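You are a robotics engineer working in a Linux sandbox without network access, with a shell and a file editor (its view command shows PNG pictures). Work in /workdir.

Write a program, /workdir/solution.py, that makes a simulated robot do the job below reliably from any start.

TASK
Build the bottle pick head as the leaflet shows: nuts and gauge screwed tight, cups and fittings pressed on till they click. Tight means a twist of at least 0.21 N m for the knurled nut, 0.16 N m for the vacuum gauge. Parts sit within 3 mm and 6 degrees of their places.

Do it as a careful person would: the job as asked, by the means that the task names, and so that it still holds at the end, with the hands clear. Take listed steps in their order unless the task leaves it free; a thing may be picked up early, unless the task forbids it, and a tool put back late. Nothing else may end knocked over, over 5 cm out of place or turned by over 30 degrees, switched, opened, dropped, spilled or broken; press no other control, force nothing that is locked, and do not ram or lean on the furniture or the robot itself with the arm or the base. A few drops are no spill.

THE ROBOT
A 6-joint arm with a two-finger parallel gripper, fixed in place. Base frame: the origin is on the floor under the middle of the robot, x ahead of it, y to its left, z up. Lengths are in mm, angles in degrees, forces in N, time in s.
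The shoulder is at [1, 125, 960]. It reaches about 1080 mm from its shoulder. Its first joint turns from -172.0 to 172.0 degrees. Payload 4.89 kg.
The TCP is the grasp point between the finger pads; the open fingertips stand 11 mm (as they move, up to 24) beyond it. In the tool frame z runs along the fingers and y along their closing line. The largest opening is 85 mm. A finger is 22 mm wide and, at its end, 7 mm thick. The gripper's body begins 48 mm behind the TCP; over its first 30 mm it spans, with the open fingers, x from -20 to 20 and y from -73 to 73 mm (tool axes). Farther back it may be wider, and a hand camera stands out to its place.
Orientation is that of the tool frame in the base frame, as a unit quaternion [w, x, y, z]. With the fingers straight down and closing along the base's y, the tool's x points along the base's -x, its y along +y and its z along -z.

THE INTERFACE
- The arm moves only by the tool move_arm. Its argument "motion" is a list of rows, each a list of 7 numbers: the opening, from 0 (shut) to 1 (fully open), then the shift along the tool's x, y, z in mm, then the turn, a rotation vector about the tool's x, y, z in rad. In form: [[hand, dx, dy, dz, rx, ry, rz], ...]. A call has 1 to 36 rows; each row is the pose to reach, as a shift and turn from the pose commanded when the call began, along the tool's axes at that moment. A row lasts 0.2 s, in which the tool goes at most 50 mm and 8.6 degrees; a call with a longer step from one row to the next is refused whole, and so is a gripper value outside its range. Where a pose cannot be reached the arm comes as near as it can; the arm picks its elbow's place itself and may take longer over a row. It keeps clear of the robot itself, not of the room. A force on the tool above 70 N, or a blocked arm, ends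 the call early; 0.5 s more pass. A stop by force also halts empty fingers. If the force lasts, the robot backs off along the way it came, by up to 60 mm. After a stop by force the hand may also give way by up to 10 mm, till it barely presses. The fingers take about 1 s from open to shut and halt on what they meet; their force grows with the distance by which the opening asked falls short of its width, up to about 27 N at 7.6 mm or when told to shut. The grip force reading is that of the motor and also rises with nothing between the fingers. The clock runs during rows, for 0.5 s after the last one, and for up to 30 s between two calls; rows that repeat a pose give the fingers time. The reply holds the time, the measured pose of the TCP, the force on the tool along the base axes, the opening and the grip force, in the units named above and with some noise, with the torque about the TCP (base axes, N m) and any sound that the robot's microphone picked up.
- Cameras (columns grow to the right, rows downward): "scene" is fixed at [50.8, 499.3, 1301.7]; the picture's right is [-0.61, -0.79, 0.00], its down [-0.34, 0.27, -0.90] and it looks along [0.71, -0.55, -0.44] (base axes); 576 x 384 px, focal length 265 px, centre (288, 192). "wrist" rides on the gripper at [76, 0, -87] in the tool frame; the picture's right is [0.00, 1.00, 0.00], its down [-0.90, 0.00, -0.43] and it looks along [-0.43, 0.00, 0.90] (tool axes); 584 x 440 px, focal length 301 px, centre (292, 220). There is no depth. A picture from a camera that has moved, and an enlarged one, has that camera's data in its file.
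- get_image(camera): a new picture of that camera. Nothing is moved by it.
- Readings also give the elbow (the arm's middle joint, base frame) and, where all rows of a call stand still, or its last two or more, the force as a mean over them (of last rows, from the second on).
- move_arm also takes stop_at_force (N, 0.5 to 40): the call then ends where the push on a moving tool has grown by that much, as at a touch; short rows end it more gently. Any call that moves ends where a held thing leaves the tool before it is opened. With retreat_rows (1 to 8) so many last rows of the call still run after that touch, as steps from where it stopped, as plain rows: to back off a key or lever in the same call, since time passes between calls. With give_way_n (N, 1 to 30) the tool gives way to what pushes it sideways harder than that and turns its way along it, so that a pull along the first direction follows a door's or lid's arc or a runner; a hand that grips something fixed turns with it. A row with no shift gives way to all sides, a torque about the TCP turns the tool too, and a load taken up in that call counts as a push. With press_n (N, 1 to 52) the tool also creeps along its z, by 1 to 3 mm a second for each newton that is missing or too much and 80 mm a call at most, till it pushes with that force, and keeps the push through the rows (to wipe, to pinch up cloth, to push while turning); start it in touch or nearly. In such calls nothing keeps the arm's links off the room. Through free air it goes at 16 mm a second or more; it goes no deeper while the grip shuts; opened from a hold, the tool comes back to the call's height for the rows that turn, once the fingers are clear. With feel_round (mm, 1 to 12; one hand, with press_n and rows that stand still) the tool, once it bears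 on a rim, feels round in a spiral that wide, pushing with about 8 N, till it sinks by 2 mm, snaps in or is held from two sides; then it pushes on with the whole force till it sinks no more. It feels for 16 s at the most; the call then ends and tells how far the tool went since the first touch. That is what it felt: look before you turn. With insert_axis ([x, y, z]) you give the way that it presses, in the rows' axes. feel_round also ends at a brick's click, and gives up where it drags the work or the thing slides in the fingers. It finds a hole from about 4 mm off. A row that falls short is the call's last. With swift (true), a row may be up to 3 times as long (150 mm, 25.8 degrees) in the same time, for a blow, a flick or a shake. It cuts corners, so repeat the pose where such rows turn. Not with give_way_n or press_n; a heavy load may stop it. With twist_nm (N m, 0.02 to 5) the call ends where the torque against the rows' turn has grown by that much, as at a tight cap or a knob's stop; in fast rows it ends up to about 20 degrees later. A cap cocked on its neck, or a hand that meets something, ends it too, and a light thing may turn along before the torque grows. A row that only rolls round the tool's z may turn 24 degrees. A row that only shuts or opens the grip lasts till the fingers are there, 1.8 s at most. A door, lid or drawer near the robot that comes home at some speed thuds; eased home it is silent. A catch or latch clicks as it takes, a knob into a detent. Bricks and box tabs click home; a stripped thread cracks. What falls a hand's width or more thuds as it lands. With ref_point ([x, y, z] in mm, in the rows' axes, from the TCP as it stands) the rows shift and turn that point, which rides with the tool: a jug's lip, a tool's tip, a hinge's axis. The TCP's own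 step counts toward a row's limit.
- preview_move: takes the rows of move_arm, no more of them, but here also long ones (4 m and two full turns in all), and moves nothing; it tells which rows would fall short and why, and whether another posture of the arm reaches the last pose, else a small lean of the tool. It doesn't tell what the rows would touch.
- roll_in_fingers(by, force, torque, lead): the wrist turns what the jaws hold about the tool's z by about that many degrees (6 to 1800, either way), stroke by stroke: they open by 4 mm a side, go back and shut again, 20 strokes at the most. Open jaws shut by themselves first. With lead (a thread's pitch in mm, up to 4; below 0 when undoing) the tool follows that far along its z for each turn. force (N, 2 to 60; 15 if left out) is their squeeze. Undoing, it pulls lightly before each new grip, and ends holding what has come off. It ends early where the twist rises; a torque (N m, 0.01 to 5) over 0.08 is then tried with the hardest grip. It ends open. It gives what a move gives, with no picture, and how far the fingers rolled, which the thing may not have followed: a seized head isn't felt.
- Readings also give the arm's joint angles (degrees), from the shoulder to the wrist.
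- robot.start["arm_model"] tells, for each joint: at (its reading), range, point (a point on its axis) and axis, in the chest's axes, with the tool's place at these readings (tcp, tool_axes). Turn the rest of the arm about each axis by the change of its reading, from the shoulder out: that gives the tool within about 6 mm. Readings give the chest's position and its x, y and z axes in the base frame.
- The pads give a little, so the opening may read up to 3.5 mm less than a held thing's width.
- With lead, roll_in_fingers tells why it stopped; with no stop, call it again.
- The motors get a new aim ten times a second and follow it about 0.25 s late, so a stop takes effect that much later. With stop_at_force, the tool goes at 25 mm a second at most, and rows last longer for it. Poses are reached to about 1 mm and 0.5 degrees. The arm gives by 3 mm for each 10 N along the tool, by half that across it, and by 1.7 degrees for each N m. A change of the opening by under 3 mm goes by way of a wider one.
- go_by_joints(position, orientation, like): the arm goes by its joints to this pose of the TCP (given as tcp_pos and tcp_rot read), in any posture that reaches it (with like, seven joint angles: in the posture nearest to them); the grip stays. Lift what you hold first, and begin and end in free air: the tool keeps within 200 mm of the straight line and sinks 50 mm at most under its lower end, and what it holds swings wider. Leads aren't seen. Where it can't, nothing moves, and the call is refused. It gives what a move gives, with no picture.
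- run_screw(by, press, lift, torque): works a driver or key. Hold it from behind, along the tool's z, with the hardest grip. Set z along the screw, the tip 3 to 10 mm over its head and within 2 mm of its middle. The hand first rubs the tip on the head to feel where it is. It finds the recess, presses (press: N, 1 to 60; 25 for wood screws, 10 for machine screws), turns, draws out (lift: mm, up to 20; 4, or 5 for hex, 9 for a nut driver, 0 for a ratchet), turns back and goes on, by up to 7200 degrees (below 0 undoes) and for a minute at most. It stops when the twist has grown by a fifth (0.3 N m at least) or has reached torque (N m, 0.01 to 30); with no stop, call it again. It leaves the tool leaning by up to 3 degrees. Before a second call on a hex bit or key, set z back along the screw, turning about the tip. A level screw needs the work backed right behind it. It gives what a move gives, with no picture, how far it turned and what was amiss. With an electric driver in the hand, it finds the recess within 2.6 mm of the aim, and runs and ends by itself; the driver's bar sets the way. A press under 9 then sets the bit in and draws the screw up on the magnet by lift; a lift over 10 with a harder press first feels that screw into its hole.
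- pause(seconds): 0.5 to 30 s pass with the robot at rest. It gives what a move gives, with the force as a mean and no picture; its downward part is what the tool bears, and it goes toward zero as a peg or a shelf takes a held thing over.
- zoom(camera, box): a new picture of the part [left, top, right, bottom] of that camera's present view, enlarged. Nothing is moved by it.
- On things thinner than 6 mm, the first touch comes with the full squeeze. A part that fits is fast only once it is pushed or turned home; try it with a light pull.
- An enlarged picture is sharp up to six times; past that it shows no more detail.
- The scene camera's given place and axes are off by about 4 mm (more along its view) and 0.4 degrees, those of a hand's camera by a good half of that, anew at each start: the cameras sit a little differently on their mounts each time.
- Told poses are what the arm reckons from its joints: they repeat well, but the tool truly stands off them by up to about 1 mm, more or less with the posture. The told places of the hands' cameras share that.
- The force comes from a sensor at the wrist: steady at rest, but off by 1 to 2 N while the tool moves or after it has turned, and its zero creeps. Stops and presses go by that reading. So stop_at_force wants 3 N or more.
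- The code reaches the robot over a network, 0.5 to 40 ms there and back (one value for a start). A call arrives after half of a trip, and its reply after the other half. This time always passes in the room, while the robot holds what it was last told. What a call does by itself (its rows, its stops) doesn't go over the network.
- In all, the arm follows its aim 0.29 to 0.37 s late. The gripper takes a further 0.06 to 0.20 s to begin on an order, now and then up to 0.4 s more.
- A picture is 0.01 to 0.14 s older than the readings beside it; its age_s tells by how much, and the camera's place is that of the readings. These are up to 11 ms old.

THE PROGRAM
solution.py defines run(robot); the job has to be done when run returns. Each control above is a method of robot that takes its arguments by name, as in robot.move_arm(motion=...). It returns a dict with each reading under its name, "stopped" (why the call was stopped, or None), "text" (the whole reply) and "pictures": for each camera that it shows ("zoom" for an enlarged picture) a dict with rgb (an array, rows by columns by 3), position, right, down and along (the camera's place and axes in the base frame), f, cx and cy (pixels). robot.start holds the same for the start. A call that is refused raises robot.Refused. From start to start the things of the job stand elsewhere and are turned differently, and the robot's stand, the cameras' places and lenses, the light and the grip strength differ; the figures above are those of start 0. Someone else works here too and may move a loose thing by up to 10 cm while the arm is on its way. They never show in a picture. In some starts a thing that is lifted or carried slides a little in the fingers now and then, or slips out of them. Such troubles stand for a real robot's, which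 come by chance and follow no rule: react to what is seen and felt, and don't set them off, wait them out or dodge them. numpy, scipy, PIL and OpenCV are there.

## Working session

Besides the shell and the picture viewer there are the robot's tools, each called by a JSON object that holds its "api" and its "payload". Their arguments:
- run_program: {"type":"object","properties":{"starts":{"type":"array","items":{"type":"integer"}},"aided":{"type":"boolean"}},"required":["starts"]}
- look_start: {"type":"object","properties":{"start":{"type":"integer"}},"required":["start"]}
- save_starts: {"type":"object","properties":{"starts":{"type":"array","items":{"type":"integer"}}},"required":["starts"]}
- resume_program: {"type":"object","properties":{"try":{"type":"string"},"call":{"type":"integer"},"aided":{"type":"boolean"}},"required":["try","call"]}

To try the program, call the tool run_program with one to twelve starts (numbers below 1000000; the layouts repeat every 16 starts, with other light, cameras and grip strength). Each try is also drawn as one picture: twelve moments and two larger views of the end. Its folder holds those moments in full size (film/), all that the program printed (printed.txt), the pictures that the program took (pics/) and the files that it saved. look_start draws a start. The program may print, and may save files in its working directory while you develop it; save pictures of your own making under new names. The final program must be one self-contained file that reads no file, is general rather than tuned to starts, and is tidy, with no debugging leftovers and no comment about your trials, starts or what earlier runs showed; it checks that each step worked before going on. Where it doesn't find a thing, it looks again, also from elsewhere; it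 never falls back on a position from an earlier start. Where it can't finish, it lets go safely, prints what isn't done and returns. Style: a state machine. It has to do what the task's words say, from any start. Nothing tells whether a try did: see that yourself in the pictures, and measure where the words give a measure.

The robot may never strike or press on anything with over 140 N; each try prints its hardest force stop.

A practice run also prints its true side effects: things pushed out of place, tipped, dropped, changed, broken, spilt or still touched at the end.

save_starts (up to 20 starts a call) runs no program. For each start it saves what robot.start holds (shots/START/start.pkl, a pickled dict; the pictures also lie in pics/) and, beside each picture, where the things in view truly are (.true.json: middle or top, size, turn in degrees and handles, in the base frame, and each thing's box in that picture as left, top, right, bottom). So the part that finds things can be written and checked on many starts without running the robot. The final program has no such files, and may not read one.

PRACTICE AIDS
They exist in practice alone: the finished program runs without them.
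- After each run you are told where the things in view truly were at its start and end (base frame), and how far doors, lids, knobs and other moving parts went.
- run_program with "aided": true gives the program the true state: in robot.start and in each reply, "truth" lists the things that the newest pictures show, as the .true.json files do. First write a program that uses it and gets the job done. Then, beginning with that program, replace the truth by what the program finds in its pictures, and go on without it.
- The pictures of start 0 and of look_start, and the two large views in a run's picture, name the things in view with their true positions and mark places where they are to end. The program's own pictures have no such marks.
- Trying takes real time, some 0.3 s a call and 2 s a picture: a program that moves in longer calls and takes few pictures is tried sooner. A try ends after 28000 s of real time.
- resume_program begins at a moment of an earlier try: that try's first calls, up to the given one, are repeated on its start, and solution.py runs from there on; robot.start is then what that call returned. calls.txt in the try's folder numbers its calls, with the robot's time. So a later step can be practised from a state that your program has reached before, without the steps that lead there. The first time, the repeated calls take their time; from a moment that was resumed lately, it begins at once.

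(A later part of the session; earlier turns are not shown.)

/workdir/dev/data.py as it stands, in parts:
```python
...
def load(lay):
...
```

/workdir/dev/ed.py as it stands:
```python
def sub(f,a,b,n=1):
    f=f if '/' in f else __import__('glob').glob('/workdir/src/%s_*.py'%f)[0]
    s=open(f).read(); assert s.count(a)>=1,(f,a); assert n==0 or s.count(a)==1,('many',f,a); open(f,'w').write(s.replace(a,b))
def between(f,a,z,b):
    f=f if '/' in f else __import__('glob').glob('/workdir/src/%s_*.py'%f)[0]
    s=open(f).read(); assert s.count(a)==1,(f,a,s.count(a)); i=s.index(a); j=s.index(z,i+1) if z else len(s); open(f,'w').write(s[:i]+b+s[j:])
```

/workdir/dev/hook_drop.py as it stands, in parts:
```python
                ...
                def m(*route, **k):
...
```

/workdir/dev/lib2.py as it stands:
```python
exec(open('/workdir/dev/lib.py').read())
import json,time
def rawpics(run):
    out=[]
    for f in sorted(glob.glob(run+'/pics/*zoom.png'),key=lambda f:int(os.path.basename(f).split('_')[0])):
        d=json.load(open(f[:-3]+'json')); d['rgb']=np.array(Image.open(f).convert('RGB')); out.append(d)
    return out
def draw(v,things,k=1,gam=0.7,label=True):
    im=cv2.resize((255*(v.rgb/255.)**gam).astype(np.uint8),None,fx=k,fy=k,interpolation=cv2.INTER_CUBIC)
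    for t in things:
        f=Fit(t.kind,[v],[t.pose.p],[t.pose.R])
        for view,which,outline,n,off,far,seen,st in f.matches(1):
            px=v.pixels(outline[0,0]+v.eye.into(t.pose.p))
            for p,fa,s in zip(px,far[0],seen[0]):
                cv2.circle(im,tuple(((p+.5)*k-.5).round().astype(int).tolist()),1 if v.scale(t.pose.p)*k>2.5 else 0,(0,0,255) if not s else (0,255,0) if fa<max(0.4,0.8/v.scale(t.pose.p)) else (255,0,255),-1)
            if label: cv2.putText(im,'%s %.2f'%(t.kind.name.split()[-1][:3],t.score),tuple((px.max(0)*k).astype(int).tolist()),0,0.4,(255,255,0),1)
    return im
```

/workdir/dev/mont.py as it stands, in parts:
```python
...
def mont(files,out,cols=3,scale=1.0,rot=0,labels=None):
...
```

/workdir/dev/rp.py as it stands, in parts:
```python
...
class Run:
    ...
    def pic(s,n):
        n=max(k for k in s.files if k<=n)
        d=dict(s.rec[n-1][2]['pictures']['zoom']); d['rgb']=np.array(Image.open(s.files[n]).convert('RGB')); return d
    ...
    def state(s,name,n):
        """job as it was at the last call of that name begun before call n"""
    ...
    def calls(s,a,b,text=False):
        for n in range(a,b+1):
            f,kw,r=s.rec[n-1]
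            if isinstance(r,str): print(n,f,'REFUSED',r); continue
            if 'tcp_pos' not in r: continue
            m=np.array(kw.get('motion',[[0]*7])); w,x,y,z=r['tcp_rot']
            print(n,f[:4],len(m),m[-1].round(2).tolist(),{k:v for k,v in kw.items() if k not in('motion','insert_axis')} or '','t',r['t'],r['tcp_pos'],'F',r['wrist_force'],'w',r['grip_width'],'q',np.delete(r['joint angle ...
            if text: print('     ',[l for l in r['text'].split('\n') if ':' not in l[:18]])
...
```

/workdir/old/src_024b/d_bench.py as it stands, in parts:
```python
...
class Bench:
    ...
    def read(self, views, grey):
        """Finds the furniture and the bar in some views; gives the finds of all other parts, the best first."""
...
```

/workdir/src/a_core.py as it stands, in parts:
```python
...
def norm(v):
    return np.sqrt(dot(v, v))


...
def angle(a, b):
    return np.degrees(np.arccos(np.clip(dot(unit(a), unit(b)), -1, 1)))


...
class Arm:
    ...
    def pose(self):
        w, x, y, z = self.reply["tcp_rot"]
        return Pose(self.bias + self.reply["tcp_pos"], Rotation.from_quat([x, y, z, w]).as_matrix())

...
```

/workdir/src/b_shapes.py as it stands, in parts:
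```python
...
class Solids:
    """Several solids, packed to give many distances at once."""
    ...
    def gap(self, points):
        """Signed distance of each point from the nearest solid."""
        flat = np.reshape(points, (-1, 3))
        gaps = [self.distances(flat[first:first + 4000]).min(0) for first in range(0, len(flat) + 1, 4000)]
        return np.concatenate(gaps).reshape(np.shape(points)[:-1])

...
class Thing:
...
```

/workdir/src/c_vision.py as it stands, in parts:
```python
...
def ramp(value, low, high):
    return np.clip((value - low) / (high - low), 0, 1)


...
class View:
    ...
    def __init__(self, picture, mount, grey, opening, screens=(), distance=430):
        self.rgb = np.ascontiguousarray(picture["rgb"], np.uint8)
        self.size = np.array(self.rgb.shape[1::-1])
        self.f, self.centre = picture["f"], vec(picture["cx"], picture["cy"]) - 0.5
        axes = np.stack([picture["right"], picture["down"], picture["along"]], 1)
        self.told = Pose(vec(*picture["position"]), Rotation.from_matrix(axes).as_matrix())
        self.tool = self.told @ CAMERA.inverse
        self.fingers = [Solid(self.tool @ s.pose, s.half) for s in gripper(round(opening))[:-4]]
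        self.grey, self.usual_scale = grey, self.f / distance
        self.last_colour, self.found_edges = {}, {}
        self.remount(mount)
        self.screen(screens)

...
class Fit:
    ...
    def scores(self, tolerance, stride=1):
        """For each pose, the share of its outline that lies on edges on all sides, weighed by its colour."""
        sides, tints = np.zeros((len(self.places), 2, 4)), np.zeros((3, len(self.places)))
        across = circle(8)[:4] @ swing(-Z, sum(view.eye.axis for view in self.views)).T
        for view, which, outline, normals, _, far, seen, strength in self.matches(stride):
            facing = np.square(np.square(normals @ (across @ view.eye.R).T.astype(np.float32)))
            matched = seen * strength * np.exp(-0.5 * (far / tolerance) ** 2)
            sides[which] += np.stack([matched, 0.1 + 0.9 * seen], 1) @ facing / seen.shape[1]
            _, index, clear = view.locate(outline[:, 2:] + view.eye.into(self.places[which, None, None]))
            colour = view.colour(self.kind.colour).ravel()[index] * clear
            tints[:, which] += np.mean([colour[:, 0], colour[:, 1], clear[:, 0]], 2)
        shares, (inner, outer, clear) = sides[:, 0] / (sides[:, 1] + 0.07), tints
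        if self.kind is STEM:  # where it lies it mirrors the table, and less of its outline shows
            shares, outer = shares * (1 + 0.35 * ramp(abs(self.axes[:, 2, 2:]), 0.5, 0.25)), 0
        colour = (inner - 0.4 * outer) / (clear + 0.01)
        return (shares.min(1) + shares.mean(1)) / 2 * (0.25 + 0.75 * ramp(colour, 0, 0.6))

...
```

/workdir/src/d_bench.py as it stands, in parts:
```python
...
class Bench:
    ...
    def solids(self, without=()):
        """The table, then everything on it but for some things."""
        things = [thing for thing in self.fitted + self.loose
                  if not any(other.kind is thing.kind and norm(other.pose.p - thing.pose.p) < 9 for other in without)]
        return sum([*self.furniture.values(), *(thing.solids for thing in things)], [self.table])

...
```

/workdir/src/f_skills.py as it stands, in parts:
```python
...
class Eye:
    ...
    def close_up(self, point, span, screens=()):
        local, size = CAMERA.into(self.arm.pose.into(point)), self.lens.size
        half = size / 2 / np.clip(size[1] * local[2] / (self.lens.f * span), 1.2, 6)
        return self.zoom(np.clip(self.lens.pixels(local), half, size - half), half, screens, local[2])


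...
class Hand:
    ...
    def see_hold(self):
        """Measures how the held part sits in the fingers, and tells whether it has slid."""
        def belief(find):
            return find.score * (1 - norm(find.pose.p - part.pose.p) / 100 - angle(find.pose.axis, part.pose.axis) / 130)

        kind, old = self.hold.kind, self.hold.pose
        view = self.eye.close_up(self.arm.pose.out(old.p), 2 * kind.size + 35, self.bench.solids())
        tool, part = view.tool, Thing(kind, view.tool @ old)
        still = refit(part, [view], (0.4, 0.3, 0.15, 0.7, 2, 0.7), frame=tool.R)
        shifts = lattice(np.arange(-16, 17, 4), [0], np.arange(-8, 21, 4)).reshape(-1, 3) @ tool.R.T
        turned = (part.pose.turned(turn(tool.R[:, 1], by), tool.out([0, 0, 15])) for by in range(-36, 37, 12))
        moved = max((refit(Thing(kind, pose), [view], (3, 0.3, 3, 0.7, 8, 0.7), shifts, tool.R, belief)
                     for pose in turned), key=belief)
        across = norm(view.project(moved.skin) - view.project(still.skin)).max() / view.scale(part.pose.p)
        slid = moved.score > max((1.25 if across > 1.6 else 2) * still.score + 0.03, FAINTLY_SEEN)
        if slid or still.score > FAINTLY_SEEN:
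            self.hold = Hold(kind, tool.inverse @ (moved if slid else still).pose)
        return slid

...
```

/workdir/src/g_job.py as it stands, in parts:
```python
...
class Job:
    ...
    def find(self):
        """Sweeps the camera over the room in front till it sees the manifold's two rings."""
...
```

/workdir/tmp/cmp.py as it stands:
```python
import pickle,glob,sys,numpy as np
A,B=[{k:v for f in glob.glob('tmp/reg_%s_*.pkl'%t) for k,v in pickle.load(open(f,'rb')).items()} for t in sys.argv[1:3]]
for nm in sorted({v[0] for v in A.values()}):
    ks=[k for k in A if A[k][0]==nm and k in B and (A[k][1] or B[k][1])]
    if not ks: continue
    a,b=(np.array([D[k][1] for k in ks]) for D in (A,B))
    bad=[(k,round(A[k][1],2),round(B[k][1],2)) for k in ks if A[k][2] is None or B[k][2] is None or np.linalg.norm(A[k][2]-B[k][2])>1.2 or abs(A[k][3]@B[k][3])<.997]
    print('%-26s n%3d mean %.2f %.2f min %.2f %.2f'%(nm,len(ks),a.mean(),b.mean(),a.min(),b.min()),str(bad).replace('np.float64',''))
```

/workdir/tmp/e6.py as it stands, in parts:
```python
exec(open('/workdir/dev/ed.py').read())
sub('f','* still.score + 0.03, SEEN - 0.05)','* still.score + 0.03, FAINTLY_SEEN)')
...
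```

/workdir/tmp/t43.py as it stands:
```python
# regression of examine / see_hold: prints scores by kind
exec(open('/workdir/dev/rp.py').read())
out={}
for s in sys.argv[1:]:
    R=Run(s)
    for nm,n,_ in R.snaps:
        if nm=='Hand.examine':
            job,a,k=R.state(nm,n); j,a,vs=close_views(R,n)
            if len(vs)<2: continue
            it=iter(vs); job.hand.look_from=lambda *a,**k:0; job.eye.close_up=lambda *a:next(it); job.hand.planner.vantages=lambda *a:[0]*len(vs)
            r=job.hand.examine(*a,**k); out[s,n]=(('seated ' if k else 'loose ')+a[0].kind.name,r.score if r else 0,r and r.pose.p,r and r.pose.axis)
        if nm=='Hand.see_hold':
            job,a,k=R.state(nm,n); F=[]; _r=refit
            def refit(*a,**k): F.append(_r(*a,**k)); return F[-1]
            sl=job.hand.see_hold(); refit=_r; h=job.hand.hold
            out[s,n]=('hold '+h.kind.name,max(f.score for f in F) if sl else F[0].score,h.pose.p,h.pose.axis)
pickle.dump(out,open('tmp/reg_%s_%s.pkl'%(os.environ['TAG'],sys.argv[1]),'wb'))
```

```bash
cd /workdir && python - <<'E'
exec(open('/workdir/dev/rp.py').read())
R=Run(100); R.calls(212,217,True)
R2=Run(105); R2.calls(563,568)
R3=Run(104); R4=Run(103); R5=Run(111); R6=Run(97)
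mont([(255*(r.pic(n)['rgb']/255.)**.7).astype(np.uint8) for r,n in ((R,209),(R,211),(R,282),(R2,566),(R3,125),(R4,149),(R4,215),(R5,78),(R6,147))],'tmp/m.png',3,.7)
E
./lg 100 292 330 200; echo; ./lg 105 545 590; echo; ./lg 104 110 135; echo; ./lg 103 135 160; ./lg 103 205 235; ./lg 111 70 100;  ./lg 97 140 165
```

```text
212 move 2 [0.0, 0.0, 0.0, 0.0, 0.0, 0.0, 0.0]  t 477.8 [759.8, 150.3, 875.0] F [1.3, -0.9, -0.5] w 0.0 q [5, 36, 84, 126, 101, 65] 
      ["joints allow a turn about the tool's z of: [110.0, -240.0]"]
213 move 13 [0.0, -62.2, 2.26, 91.54, 0.16, 0.87, -0.66]  t 481.2 [801.3, 81.8, 798.4] F [0.2, 0.7, 0.5] w 0.0 q [-7, 73, 22, 56, 80, 12] 
      ["joints allow a turn about the tool's z of: [160.0, -180.0]"]
214 move 13 [0.0, -0.05, 0.21, 40.01, -0.0, -0.0, -0.0] {'stop_at_force': 6} t 484.5 [777.5, 92.5, 768.2] F [0.4, -0.5, 0.3] w 0.0 q [-7, 68, 37, 66, 80, 12] 
      ["joints allow a turn about the tool's z of: [160.0, -180.0]"]
215 move 20 [0.0, -0.14, 71.87, 0.01, -0.0, -0.0, -0.0] {'stop_at_force': 10} t 489.2 [805.5, 158.7, 768.1] F [-0.1, 0.1, -0.3] w 0.0 q [-2, 78, 17, 57, 77, 16] 
      ["joints allow a turn about the tool's z of: [160.0, -190.0]"]
216 move 11 [0.0, -0.01, -4.0, -40.0, 0.0, 0.0, 0.0]  t 491.1 [814.9, 149.2, 784.5] F [-0.4, 0.0, -0.6] w 0.0 q [-3, 84, 2, 48, 77, 15] 
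      ['out of reach, approached as far as the arm can: row 6 (row 6: joint 3 at its end (1 is at the shoulder); short by 5.0 mm and 0.0 degrees)', "joints allow a turn about the tool's z of: [160.0, -190.0]"]
217 move 11 [0.0, 0.0, -0.0, -45.0, 0.0, 0.0, 0.0] {'stop_at_force': 15} t 492.2 [815.7, 147.7, 787.7] F [-0.3, 0.4, 0.4] w 0.0 q [-3, 84, 1, 47, 77, 15] 
      ['out of reach, approached as far as the arm can: row 2 (row 2: joint 3 at its end (1 is at the shoulder); short by 6.0 mm and 0.0 degrees)', "joints allow a turn about the tool's z of: [160.0, -190.0]"]
563 move 20 [0.25, -28.85, 29.49, 6.15, 0.33, 0.0, 1.54]  t 1248.3 [755.9, 258.0, 874.9] F [-1.2, 0.5, -0.9] w 20.4 q [14, 40, 77, 121, 101, 74] 
565 move 14 [0.29, -49.92, -37.29, 94.62, -0.22, 0.94, 0.76]  t 1253.9 [757.7, 180.8, 792.4] F [1.3, -0.6, -3.5] w 24.4 q [-10, 44, 97, 144, 45, 94] 
567 move 11 [0.29, -0.2, 0.32, 32.6, 0.0, -0.0, 0.0] {'stop_at_force': 6} t 1256.4 [761.8, 195.8, 778.1] F [-0.2, 0.9, 2.5] w 24.4 q [-9, 47, 96, 147, 45, 96] stopped in row 9: the force on the tool changed by as much as was aske
568 move 12 [0.29, 0.0, 0.0, -45.0, 0.0, 0.0, 0.0] {'stop_at_force': 15} t 1259.4 [753.8, 164.3, 809.3] F [0.3, 0.2, 0.1] w 24.4 q [-12, 42, 98, 141, 45, 92] 
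#292 examine gauge [-189. -173.6 -33.5] tilt 34 s0.23 -> [5.4 -0.3 1.3] tilt 1 s0.64 
#299 examine spring [78.1 -59.4 -37.9] tilt 90 s0.21 -> None 

#558 examine stem [56.9 91.4 45.7] tilt 178 s0.18 -> None 
#558 survey bar [-138.4 85.5 -35.9] tilt 0 s0.80; nut [-160.2 334.9 -44.6] tilt 0 s0.79; nut [-54.3 -45.9 -44.6] tilt 1 s0.75; fitting [-133.7 -110.6 -33.8] tilt 1 s0.70;
#564 examine stem [150.3 32.9 -43.3] tilt 90 s0.34 -> [0. -0.1 0.1] tilt 90 s0.36 
#564 PLAN stem [150.3 32.8 -43.2] tilt 90 s0.36 cost 12.3 lean 45 hold [7.8 0. 35.9] slant 45 open 25 -> SEAT 
#567 > move stop_=6 | row 9: touch | F [-0.2, 0.9, 2.5] w 24.4 
#567 TROUBLE pick the arm did not get where it should (stopped in row 9: the force on the tool changed by as much as was asked; the commanded pose now lies on the row's l
#572 examine spring [50. 26. 8.3] tilt 0 s0.00 -> [0.6 0.5 -0.2] tilt 0 s0.62 
#584 SEARCH [150. 33. -43.]: stem [169.5 13.3 -43.8] tilt 89 s0.31; stem [49.3 -28.3 42.3] tilt 28 s0.29; stem [41.1 -77.5 63.1] tilt 26 s0.25; stem [40.1 89.7 45.] tilt 
#590 examine stem [169.5 13.3 -43.8] tilt 89 s0.31 -> [-0.4 0.3 0.4] tilt 90 s0.36 

#110 > move stop_=3.5 | row 4: touch | F [-0.6, 0.0, 0.7] w 15.1 
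#110 lower True off [-0.2 -0.6 1.5] lean 0 
#118 examine spring [-130. 200. -44.6] tilt 90 s0.00 -> [-0.6 -0.4 1.6] tilt 88 s0.42 
#118 PLAN spring [-130.6 199.6 -43.] tilt 88 s0.42 cost 17.1 lean 28 hold [-2.8 0. 23.4] slant 60 open 29 -> spring [-130. 200. -40.5] tilt 0 s0.00 
#125 hold slid=True [0.4 -0.2 23.6] slant 59.0 | still s0.40 | other s0.57 [-1.2 -0.1 7.4] 12 
#125 TROUBLE put the coil spring sits badly in the fingers
#127 hold slid=False [0.4 -0.3 23.6] slant 58.8 | still s0.54 | other s0.57 [-8.7 -0.1 19.] 21 
#129 > move stop_=4 | row 19: touch | F [0.6, -0.1, 0.8] w 15.1 

#137 hold slid=True [-12.4 -0.1 33.7] slant 47.4 | still s0.33 | other s0.45 [-9.8 -0. 10.4] 3 
#139 hold slid=False [-12.3 -0.1 33.7] slant 47.4 | still s0.45 | other s0.45 [0.1 -0. -0.1] 0 
#141 > move stop_=3.5 | row 34: touch | F [0.3, 0.1, 0.7] w 18.4 
#141 lower True off [-0.4 -0.2 0.6] lean 47 
#149 examine sleeve [50. -140. 14.] tilt 0 s0.00 -> None 
#149 TROUBLE check the spacer sleeve did not stay on its seat
#156 examine sleeve [50. -140. 14.] tilt 0 s0.00 -> None 
#209 examine spring [50. 78. 8.3] tilt 0 s0.00 -> [0.8 1. 1.1] tilt 2 s0.47 
#213 examine spring [-152.3 179.9 -39.8] tilt 0 s0.68 -> [-0.2 0.2 0.5] tilt 0 s0.67 
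#213 PLAN spring [-152.6 180.1 -39.3] tilt 0 s0.67 cost 0.9 lean 0 hold [0. 0. 20.3] slant 0 open 29 -> SEAT 
#215 TROUBLE pick the coil spring seems to have moved
#222 examine spring [-152.6 180.1 -39.3] tilt 0 s0.67 -> None 
#222 TROUBLE look the coil spring is no longer where it was
#235 SEARCH [-153. 180. -39.]: spring [-162.8 121.3 -39.1] tilt 0 s0.74; spring [-21.4 85.6 -36.5] tilt 83 s0.19 
#72 examine gauge [203.9 -329.4 -33.7] tilt 23 s0.24 -> [-3.4 2.5 0.9] tilt 0 s0.54 
#72 survey bar [-115.4 -0. -35.4] tilt 0 s0.74; fitting [-106.8 -258.9 -33.1] tilt 2 s0.66; cup [-157.2 -124. -36.2] tilt 1 s0.62; sleeve [153.3 321.9 -37.8] tilt 2 s0.61
#76 examine sleeve [94.7 149. -37.6] tilt 0 s0.75 -> [0.1 0. -0.5] tilt 0 s0.75 
#76 PLAN sleeve [94.8 149. -38.] tilt 0 s0.75 cost 1.3 lean 15 hold [0.1 0. 21.6] slant 15 open 33 -> SEAT 
#78 TROUBLE pick the spacer sleeve seems to have moved
#86 examine sleeve [94.8 149. -38.] tilt 0 s0.75 -> None 
#86 TROUBLE look the spacer sleeve is no longer where it was
#99 SEARCH [95. 149. -38.]: sleeve [119.8 244.1 -37.9] tilt 0 s0.72 
#141 examine spring [50. 26. 8.3] tilt 0 s0.00 -> [-0.2 0.1 0.9] tilt 1 s0.61 
#145 examine spring [-5.9 311.2 -21.7] tilt 2 s0.58 -> [-0.3 -0.5 -0.3] tilt 0 s0.70 
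#145 PLAN spring [-6.2 310.7 -22.] tilt 0 s0.70 cost 0.9 lean 0 hold [0. 0. 20.3] slant 0 open 29 -> SEAT 
#147 TROUBLE pick the coil spring seems to have moved
#154 examine spring [-6.2 310.7 -22.] tilt 0 s0.70 -> None 
#154 TROUBLE look the coil spring is no longer where it was
```

View /workdir/tmp/m.png

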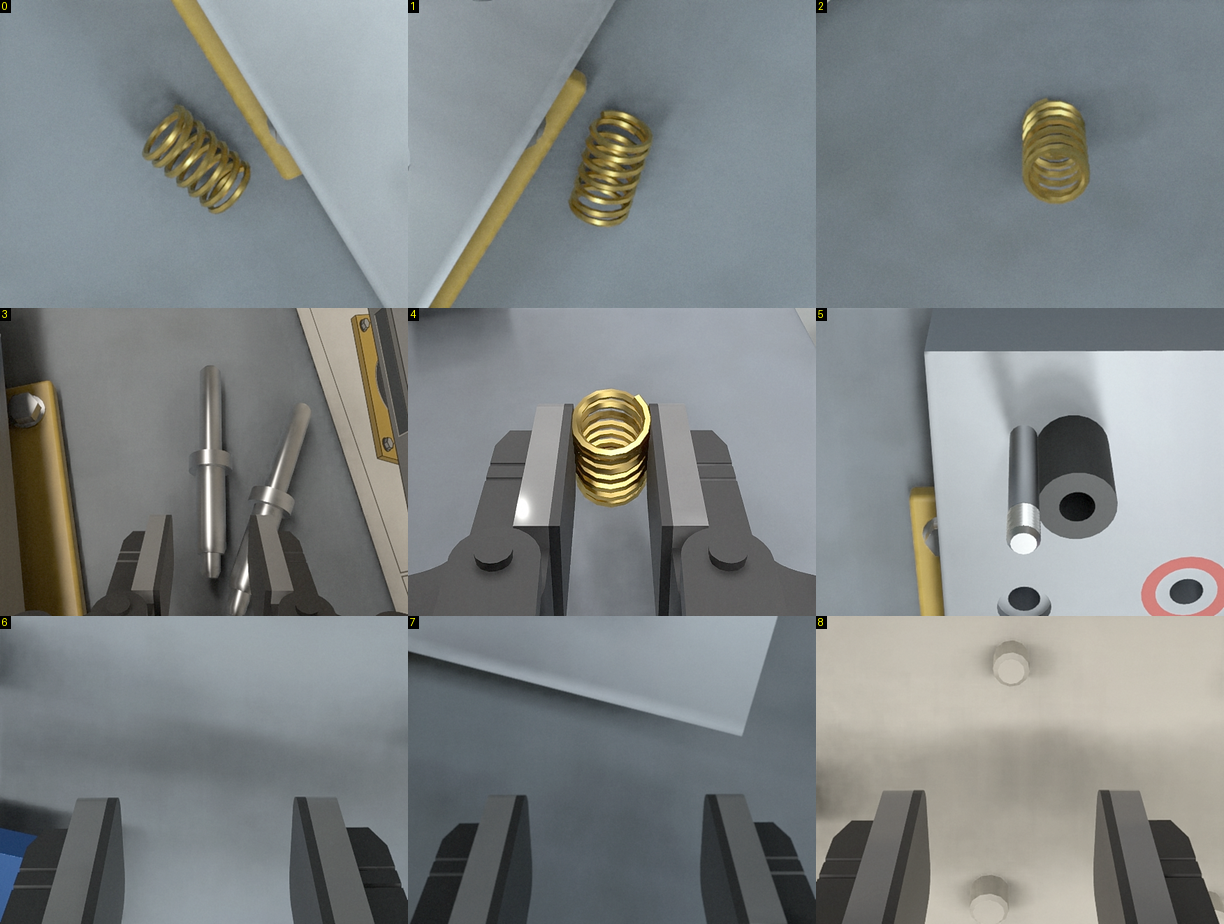

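```bash
cd /workdir && ./lg 103 95 142; cat > tmp/t44.py <<'E'
exec(open('/workdir/dev/rp.py').read())
ims=[]
for a in sys.argv[1:]:
    s,n=map(int,a.split(':')); R=Run(s); job,a,k=R.state('see_hold',n); F=[]; _r=refit
    def refit(*a,**k): F.append(_r(*a,**k)); return F[-1]
    print(job.hand.hold.pose.p,job.hand.see_hold(),[round(float(f.score),2) for f in F]); refit=_r; v=R.views[0]
    ims+=[draw(v,F[:1]),draw(v,[Thing(F[0].kind,v.tool@job.hand.hold.pose)])]
mont(ims,'tmp/m.png',2,1)
E
python tmp/t44.py 103:137
```

```text
#96 FORCED DROP spacer sleeve [143.6 -108.8 -16.]
#97 TROUBLE put forced
#110 SEARCH [107. -122. 56.]: sleeve [142.8 -125.5 -42.3] tilt 90 s0.67 
#114 examine sleeve [142.8 -125.5 -42.3] tilt 90 s0.67 -> [0.2 0.4 -0.5] tilt 90 s0.76 
#114 PLAN sleeve [143. -125.1 -42.7] tilt 90 s0.76 cost 6.6 lean 0 hold [0.2 0. 18.9] slant 90 open 33 -> sleeve [160. -110. -42.] tilt 90 s0.00 (5s)
#121 hold slid=False [0.3 -0.2 19.1] slant 90.3 | still s0.57 | other s0.57 [-0. 0. 0.1] 0 
#124 > move stop_=3.5 | row 8: touch | F [0.3, -0.2, 0.7] w 18.4 
#124 lower True off [-0.5 -0. -1.] lean 0 
#130 examine sleeve [160. -110. -42.] tilt 90 s0.00 -> [-0.6 0.1 -0.5] tilt 90 s0.73 
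#130 PLAN sleeve [159.4 -109.9 -42.5] tilt 90 s0.73 cost 13.1 lean 45 hold [-3.2 0. 23.2] slant 45 open 33 -> SEAT 
#137 hold slid=True [-12.4 -0.1 33.7] slant 47.4 | still s0.33 | other s0.45 [-9.8 -0. 10.4] 3 
#139 hold slid=False [-12.3 -0.1 33.7] slant 47.4 | still s0.45 | other s0.45 [0.1 -0. -0.1] 0 
#141 > move stop_=3.5 | row 34: touch | F [0.3, 0.1, 0.7] w 18.4 
#141 lower True off [-0.4 -0.2 0.6] lean 47 
[-2.81  0.   23.22] True [0.33, 0.17, 0.18, 0.43, 0.45, 0.29, 0.26, 0.23]
```

View /workdir/tmp/m.png

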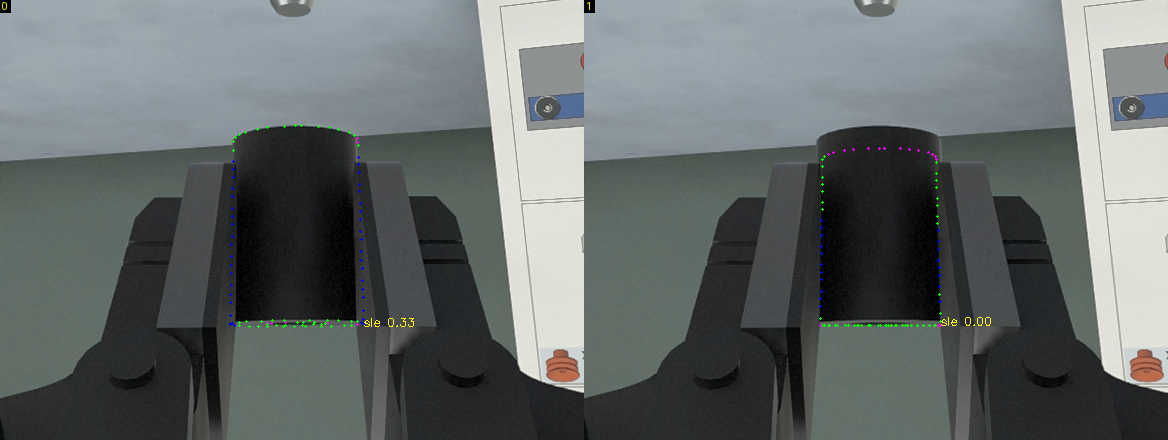

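```bash
cd /workdir && cp -r src old/src_0900 && python - <<'E'
exec(open('dev/ed.py').read())
sub('c','''            sides[which] += np.stack([matched, 0.1 + 0.9 * seen], 1) @ facing / seen.shape[1]''','''            counts = np.stack([matched, seen], 1) + ~seen[:, None] * view.unseen[:, None]
            sides[which] += counts @ facing / seen.shape[1]''')
sub('c','''        self.last_colour, self.found_edges = {}, {}
''','''        self.unseen = np.float32([0, 0.1])  # how much a hidden edge counts as matched, and as expected
        self.last_colour, self.found_edges = {}, {}
''')
between('f','        def belief(find):','        still = refit','''        def belief(find):
            loose = ramp(Solids(view.fingers).gap(find.skin).min(), 0.3, 1.5)
            change = norm(find.pose.p - part.pose.p) / 100 + angle(find.pose.axis, part.pose.axis) / 130
            return find.score * (1 - change) * (1 - loose)

        kind, old = self.hold.kind, self.hold.pose
        view = self.eye.close_up(self.arm.pose.out(old.p), 2 * kind.size + 35, self.bench.solids())
        view.unseen = np.float32([0.6, 1])
        tool, part = view.tool, Thing(kind, view.tool @ old)
''')
s=open('tmp/t43.py').read().replace("if nm=='Hand.examine':","if nm=='Hand.examine' and not os.environ.get('HOLD'):").replace("h.pose.p,h.pose.axis)","h.pose.p,h.pose.axis,sl,F[0].score,max(f.score for f in F[1:]))"); open('tmp/t43.py','w').write(s)
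E
export OMP_NUM_THREADS=1 OPENBLAS_NUM_THREADS=1 HOLD=1; S="64 65 66 70 71 72 79 84 80 85 90 91 92 93 94 99 97 98 100 102 103 104 105 111"; time (SRC=old/src_0900 TAG=h0 python tmp/t43.py $S > tmp/o1 2>&1 & TAG=h1 python tmp/t43.py $S > tmp/o2 2>&1; wait); cat tmp/o1 tmp/o2; python tmp/cmp.py h0 h1
```

```text
hold blue air fitting      n 10 mean 0.45 0.46 min 0.38 0.39 []
hold coil spring           n156 mean 0.53 0.53 min 0.37 0.37 [(('92', 201), (0.46), (0.6))]
hold cup stem              n118 mean 0.41 0.43 min 0.20 0.24 [(('85', 322), (0.23), (0.37)), (('85', 328), (0.31), (0.44)), (('85', 330), (0.2), (0.38)), (('85', 339), (0.32), (0.39)), (('85', 346), (0.41), (0.47)), (('100', 458), (0.45), (0.35))]
hold keeper bar            n 14 mean 0.40 0.46 min 0.30 0.41 [(('71', 329), (0.43), (0.42)), (('85', 599), (0.46), (0.41))]
hold knurled nut           n 34 mean 0.50 0.54 min 0.39 0.39 [(('66', 374), (0.44), (0.55))]
hold red air fitting       n 10 mean 0.47 0.49 min 0.42 0.44 []
hold spacer sleeve         n 53 mean 0.49 0.54 min 0.26 0.33 [(('103', 136), (0.45), (0.54))]
hold suction cup           n 68 mean 0.50 0.51 min 0.31 0.32 []
hold vacuum gauge          n 11 mean 0.43 0.43 min 0.31 0.31 []
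real	3m15.036s
user	5m50.416s
sys	0m7.365s
```

```bash
cd /workdir && cat > tmp/cmp2.py <<'E'
import pickle,glob,sys,numpy as np
A,B=[{k:v for f in glob.glob('tmp/reg_%s_*.pkl'%t) for k,v in pickle.load(open(f,'rb')).items()} for t in sys.argv[1:3]]
def d(v): return '%s %s %3.0f %.2f/%.2f'%('SLID' if v[4] else '    ',v[2].round(1),np.degrees(np.arctan2(v[3][0],-v[3][2])),v[5],v[6])
for k in A:
    if A[k][4] or B[k][4]: print(k,A[k][0][5:].split()[-1],d(A[k]),'|',d(B[k]),'<<<' if np.linalg.norm(A[k][2]-B[k][2])>1 else '')
E
python tmp/cmp2.py h0 h1
```

```text
('65', 368) bar SLID [ 0.6  0.  14.6]   0 0.24/0.43 | SLID [ 0.6  0.  14.6]   0 0.38/0.51 
('66', 131) spring SLID [-2.9 -0.  24.6]  80 0.36/0.63 | SLID [-2.9 -0.  24.6]  80 0.36/0.63 
('66', 335) bar SLID [ 0.8 -0.  16. ]   0 0.29/0.43 |      [ 0.2  0.  16.2]  -0 0.41/0.51 
('66', 374) nut SLID [-1.6  0.1 22.1] -45 0.04/0.44 | SLID [-2.5  0.1 23.4] -44 0.04/0.55 <<<
('71', 266) stem SLID [ 0.9  0.  52.9]   0 0.12/0.47 | SLID [ 0.9  0.  52.9]   0 0.14/0.47 
('71', 329) bar SLID [ 1.2  0.1 14.2]   0 0.30/0.43 |      [-0.2  0.1 15.5]   0 0.42/0.51 <<<
('72', 124) spring SLID [-3.1 -0.1 26.9]  58 0.44/0.60 | SLID [-3.1 -0.1 26.9]  58 0.44/0.60 
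('79', 617) cup SLID [ 2.9 -0.1 20.8] -44 0.15/0.54 | SLID [ 2.9 -0.1 20.8] -44 0.16/0.55 
('84', 225) spring SLID [ 0.2 -0.1 23.9]   2 0.43/0.58 | SLID [ 0.2 -0.1 23.9]   2 0.43/0.58 
('80', 338) bar SLID [ 1.4  0.  15.4]   1 0.17/0.42 | SLID [ 1.4  0.  15.4]   1 0.33/0.50 
('85', 322) stem SLID [-8.   0.  43.4]   0 0.04/0.23 | SLID [-11.7   0.   47.2]   0 0.12/0.37 <<<
('85', 326) stem SLID [-12.    0.   38.7]  -1 0.13/0.23 | SLID [-12.    0.   38.7]  -1 0.21/0.42 
('85', 328) stem SLID [-11.5  -0.   56.8]  22 0.08/0.31 | SLID [-2.9  0.  45.7]  21 0.20/0.44 <<<
('85', 330) stem      [-3.1 -0.2 57.1]  24 0.20/0.31 | SLID [-6.7 -0.1 53.5]  26 0.23/0.38 <<<
('85', 339) stem SLID [-10.8  -0.3  61.7]  15 0.16/0.32 | SLID [-6.  -0.2 49.6]  21 0.20/0.39 <<<
('85', 346) stem SLID [-10.9  -0.2  64.4]  15 0.18/0.41 | SLID [-7.9 -0.2 56.6]  26 0.19/0.47 <<<
('85', 353) stem SLID [-6.9 -0.2 57.4]  16 0.24/0.37 | SLID [-6.9 -0.2 57.4]  16 0.27/0.47 
('85', 355) stem SLID [-6.8 -0.2 57.1]  16 0.15/0.39 | SLID [-6.8 -0.2 57.1]  16 0.19/0.49 
('85', 459) stem SLID [-6.5 -0.4 60.3]  13 0.17/0.44 | SLID [-6.5 -0.4 60.3]  13 0.24/0.48 
('85', 511) stem SLID [ 0.8 -0.2 43.8]   0 0.19/0.50 | SLID [ 0.8 -0.2 43.8]   0 0.20/0.50 
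('85', 599) bar SLID [ 1.5 -0.  21. ]   0 0.29/0.46 |      [ 0.5 -0.1 21.9]  -0 0.41/0.53 <<<
('85', 792) cup SLID [-3.9 -0.  20.3]  15 0.21/0.46 | SLID [-3.9 -0.  20.3]  15 0.22/0.48 
('85', 892) cup SLID [ 0.7 -0.1 15.4]   0 0.19/0.56 | SLID [ 0.7 -0.1 15.4]   0 0.20/0.57 
('92', 178) spring SLID [ 3.7  0.  17.2]   1 0.43/0.60 | SLID [ 3.7  0.  17.2]   1 0.43/0.60 
('92', 201) spring      [ 0.6  0.  19.8]   0 0.46/0.60 | SLID [-5.4  0.2 23.7]  25 0.46/0.60 <<<
('93', 785) cup SLID [-5.   0.1 24.8]  39 0.27/0.46 | SLID [-5.   0.1 24.8]  39 0.31/0.49 
('100', 458) stem SLID [-1.2  0.3 46.5]  -0 0.33/0.45 |      [ 0.3  0.2 42.7]   0 0.35/0.47 <<<
('100', 494) spring SLID [ 7.6  0.3 18.2]  -4 0.43/0.57 | SLID [ 7.6  0.3 18.2]  -4 0.43/0.57 
('103', 136) sleeve SLID [-12.4  -0.1  33.7] -47 0.33/0.45 |      [-2.6 -0.1 23.3] -45 0.54/0.57 <<<
('103', 612) stem SLID [-4.6 -0.2 30.3]  60 0.20/0.46 |      [-4.6 -0.1 29.2]  60 0.24/0.48 <<<
('104', 124) spring SLID [ 0.4 -0.2 23.6]  59 0.40/0.57 | SLID [ 0.4 -0.2 23.6]  59 0.40/0.57 
('104', 153) spring SLID [-0.8 -0.1 20.4]  12 0.42/0.59 | SLID [-0.8 -0.1 20.4]  12 0.42/0.59 
('105', 625) stem SLID [12.   0.  36.1] -46 0.10/0.25 | SLID [12.   0.  36.1] -46 0.12/0.25 
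('105', 633) stem SLID [10.7  0.  37.7] -44 0.19/0.33 | SLID [10.7  0.  37.7] -44 0.20/0.33 
('111', 633) stem SLID [ 8.1 -0.  37.2] -42 0.24/0.39 | SLID [ 8.1 -0.  37.2] -42 0.26/0.40 
```

```bash
cd /workdir && sed -i "s/mont(ims,'tmp\/m.png',2,1)/mont([i[20:420,130:450] for i in ims],'tmp\/m.png',6,.8)/" tmp/t44.py && python tmp/t44.py 85:322 85:326 85:328 85:459 92:201 100:458 100:494 66:374 92:178 >/dev/null; ./lg 85 315 372 130; ./lg 92 200 212 130; ./lg 100 455 470 130; ./lg 100 490 505 130
```

```text
#316 examine stem [136.1 199.9 -6.5] tilt 0 s0.65 -> [-0.1 0.2 -0.5] tilt 0 s0.54 
#316 PLAN stem [136.1 200.2 -7.] tilt 0 s0.54 cost 0.1 lean 0 hold [0. 0. 43.1] slant 0 open 25 -> SEAT 
#323 hold slid=False [0.4 0. 42.9] slant 0.0 | still s0.08 | other s0.23 [2.5 0.1 19.5] 1 
#324 > move stop_=5 | row 3: touch | F [-0.7, 0.0, -0.3] w 7.6 
#325 TROUBLE put the arm did not get where it should (stopped in row 3: the force on the tool changed by as much as was asked; the
#327 hold slid=False [0.4 0. 42.9] slant 0.0 | still s0.10 | other s0.21 [-12. 0.2 -7.5] 2 
#329 hold slid=True [-3.1 -0.1 57.1] slant 24.0 | still s0.09 | other s0.30 [-3.5 -0. 14.1] 24 
#331 hold slid=False [-3.1 -0.2 57.1] slant 23.8 | still s0.21 | other s0.25 [-0.4 0.1 -0.5] 1 
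#332 > move stop_=5 | row 6: touch | F [0.0, 0.7, 0.5] w 7.6 
#335 > move stop_=3.5 | row 9: touch | F [0.1, -0.6, -0.4] w 7.6 
#336 lower False off [-0.3 -1.3 5.5] lean 24 
#340 hold slid=False [-3. -0.3 57.1] slant 24.1 | still s0.18 | other s0.26 [-7.6 -0. 3.7] 10 
#343 > move stop_=3.5 | row 10: touch | F [0.3, -0.2, 0.2] w 7.6 
#344 lower False off [1.4 -2.4 4.6] lean 24 
#347 hold slid=False [-2.9 -0.4 57.1] slant 24.9 | still s0.28 | other s0.27 [0.1 0. -0.2] 0 
#349 > move stop_=3.5 | row 3: touch | F [0.5, 0.5, 1.2] w 7.6 
#350 lower False off [0.3 0.1 18.] lean 25 
#352 TROUBLE recover the cup stem does not go home
#354 hold slid=False [-2.8 -0.3 57.1] slant 24.8 | still s0.28 | other s0.32 [-4.1 0.1 0.] 9 
#356 hold slid=True [-10.4 -0.3 64.4] slant 13.8 | still s0.13 | other s0.28 [-7.7 0.2 7.3] 11 
#358 hold slid=False [-10.4 -0.2 64.4] slant 14.3 | still s0.28 | other s0.33 [3.7 0.1 -7.7] 2 
#360 lower False off [-0.2 -0.2 -4.7] lean 14 
#363 hold slid=False [-10.4 -0.2 64.4] slant 14.8 | still s0.35 | other s0.42 [3.6 0.1 -7.3] 1 
#366 > move stop_=3.5 | row 15: touch | F [0.3, 0.0, -0.1] w 7.6 
#366 lower False off [-0.1 -0. -4.6] lean 15 
#369 hold slid=False [-10.4 -0.2 64.4] slant 15.1 | still s0.29 | other s0.35 [1.9 -0. -3.4] 13 
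#371 lower False off [-0. 0.4 -4.6] lean 15 
#372 TROUBLE recover the cup stem does not go home
#202 hold slid=False [0.6 0. 19.8] slant 0.1 | still s0.46 | other s0.60 [-6. 0.2 3.8] 24 
#205 > move stop_=3.5 | row 10: touch | F [0.2, 0.1, 0.2] w 15.5 
#205 lower True off [-0.5 0.5 0.5] lean 0 
#211 examine spring [50. 26. 8.3] tilt 0 s0.00 -> [-0.1 0.8 -0.2] tilt 2 s0.63 
#459 hold slid=False [0.3 0.2 42.7] slant 0.4 | still s0.34 | other s0.38 [0.1 0. 0.2] 0 
#462 > move stop_=3.5 | row 6: touch | F [-0.3, -0.2, 1.1] w 11.9 
#462 lower True off [0.1 -0.4 0.2] lean 0 
#468 examine spring [135.7 365.7 -40.5] tilt 2 s0.60 -> [0.9 -2.8 -0.] tilt 1 s0.51 
#468 PLAN spring [136.6 362.9 -40.5] tilt 1 s0.51 cost 0.9 lean 1 hold [0. 0. 20.3] slant 0 open 29 -> SEAT 
#495 hold slid=True [7.6 0.3 18.2] slant 3.6 | still s0.43 | other s0.57 [-1.6 0. -2.2] 12 
#497 hold slid=False [7.6 0.4 18.2] slant 3.8 | still s0.60 | other s0.60 [-0.2 0. 0.4] 0 
#499 > move stop_=3.5 | row 7: touch | F [0.2, -0.7, 0.5] w 15.7 
#500 > move press=5 feel_=2 | row 5: it sank and bears again, or is held from two sides; the commanded pose is now the m | F [0.5,
#500 lower True off [2. -0.2 1.9] lean 4 
```

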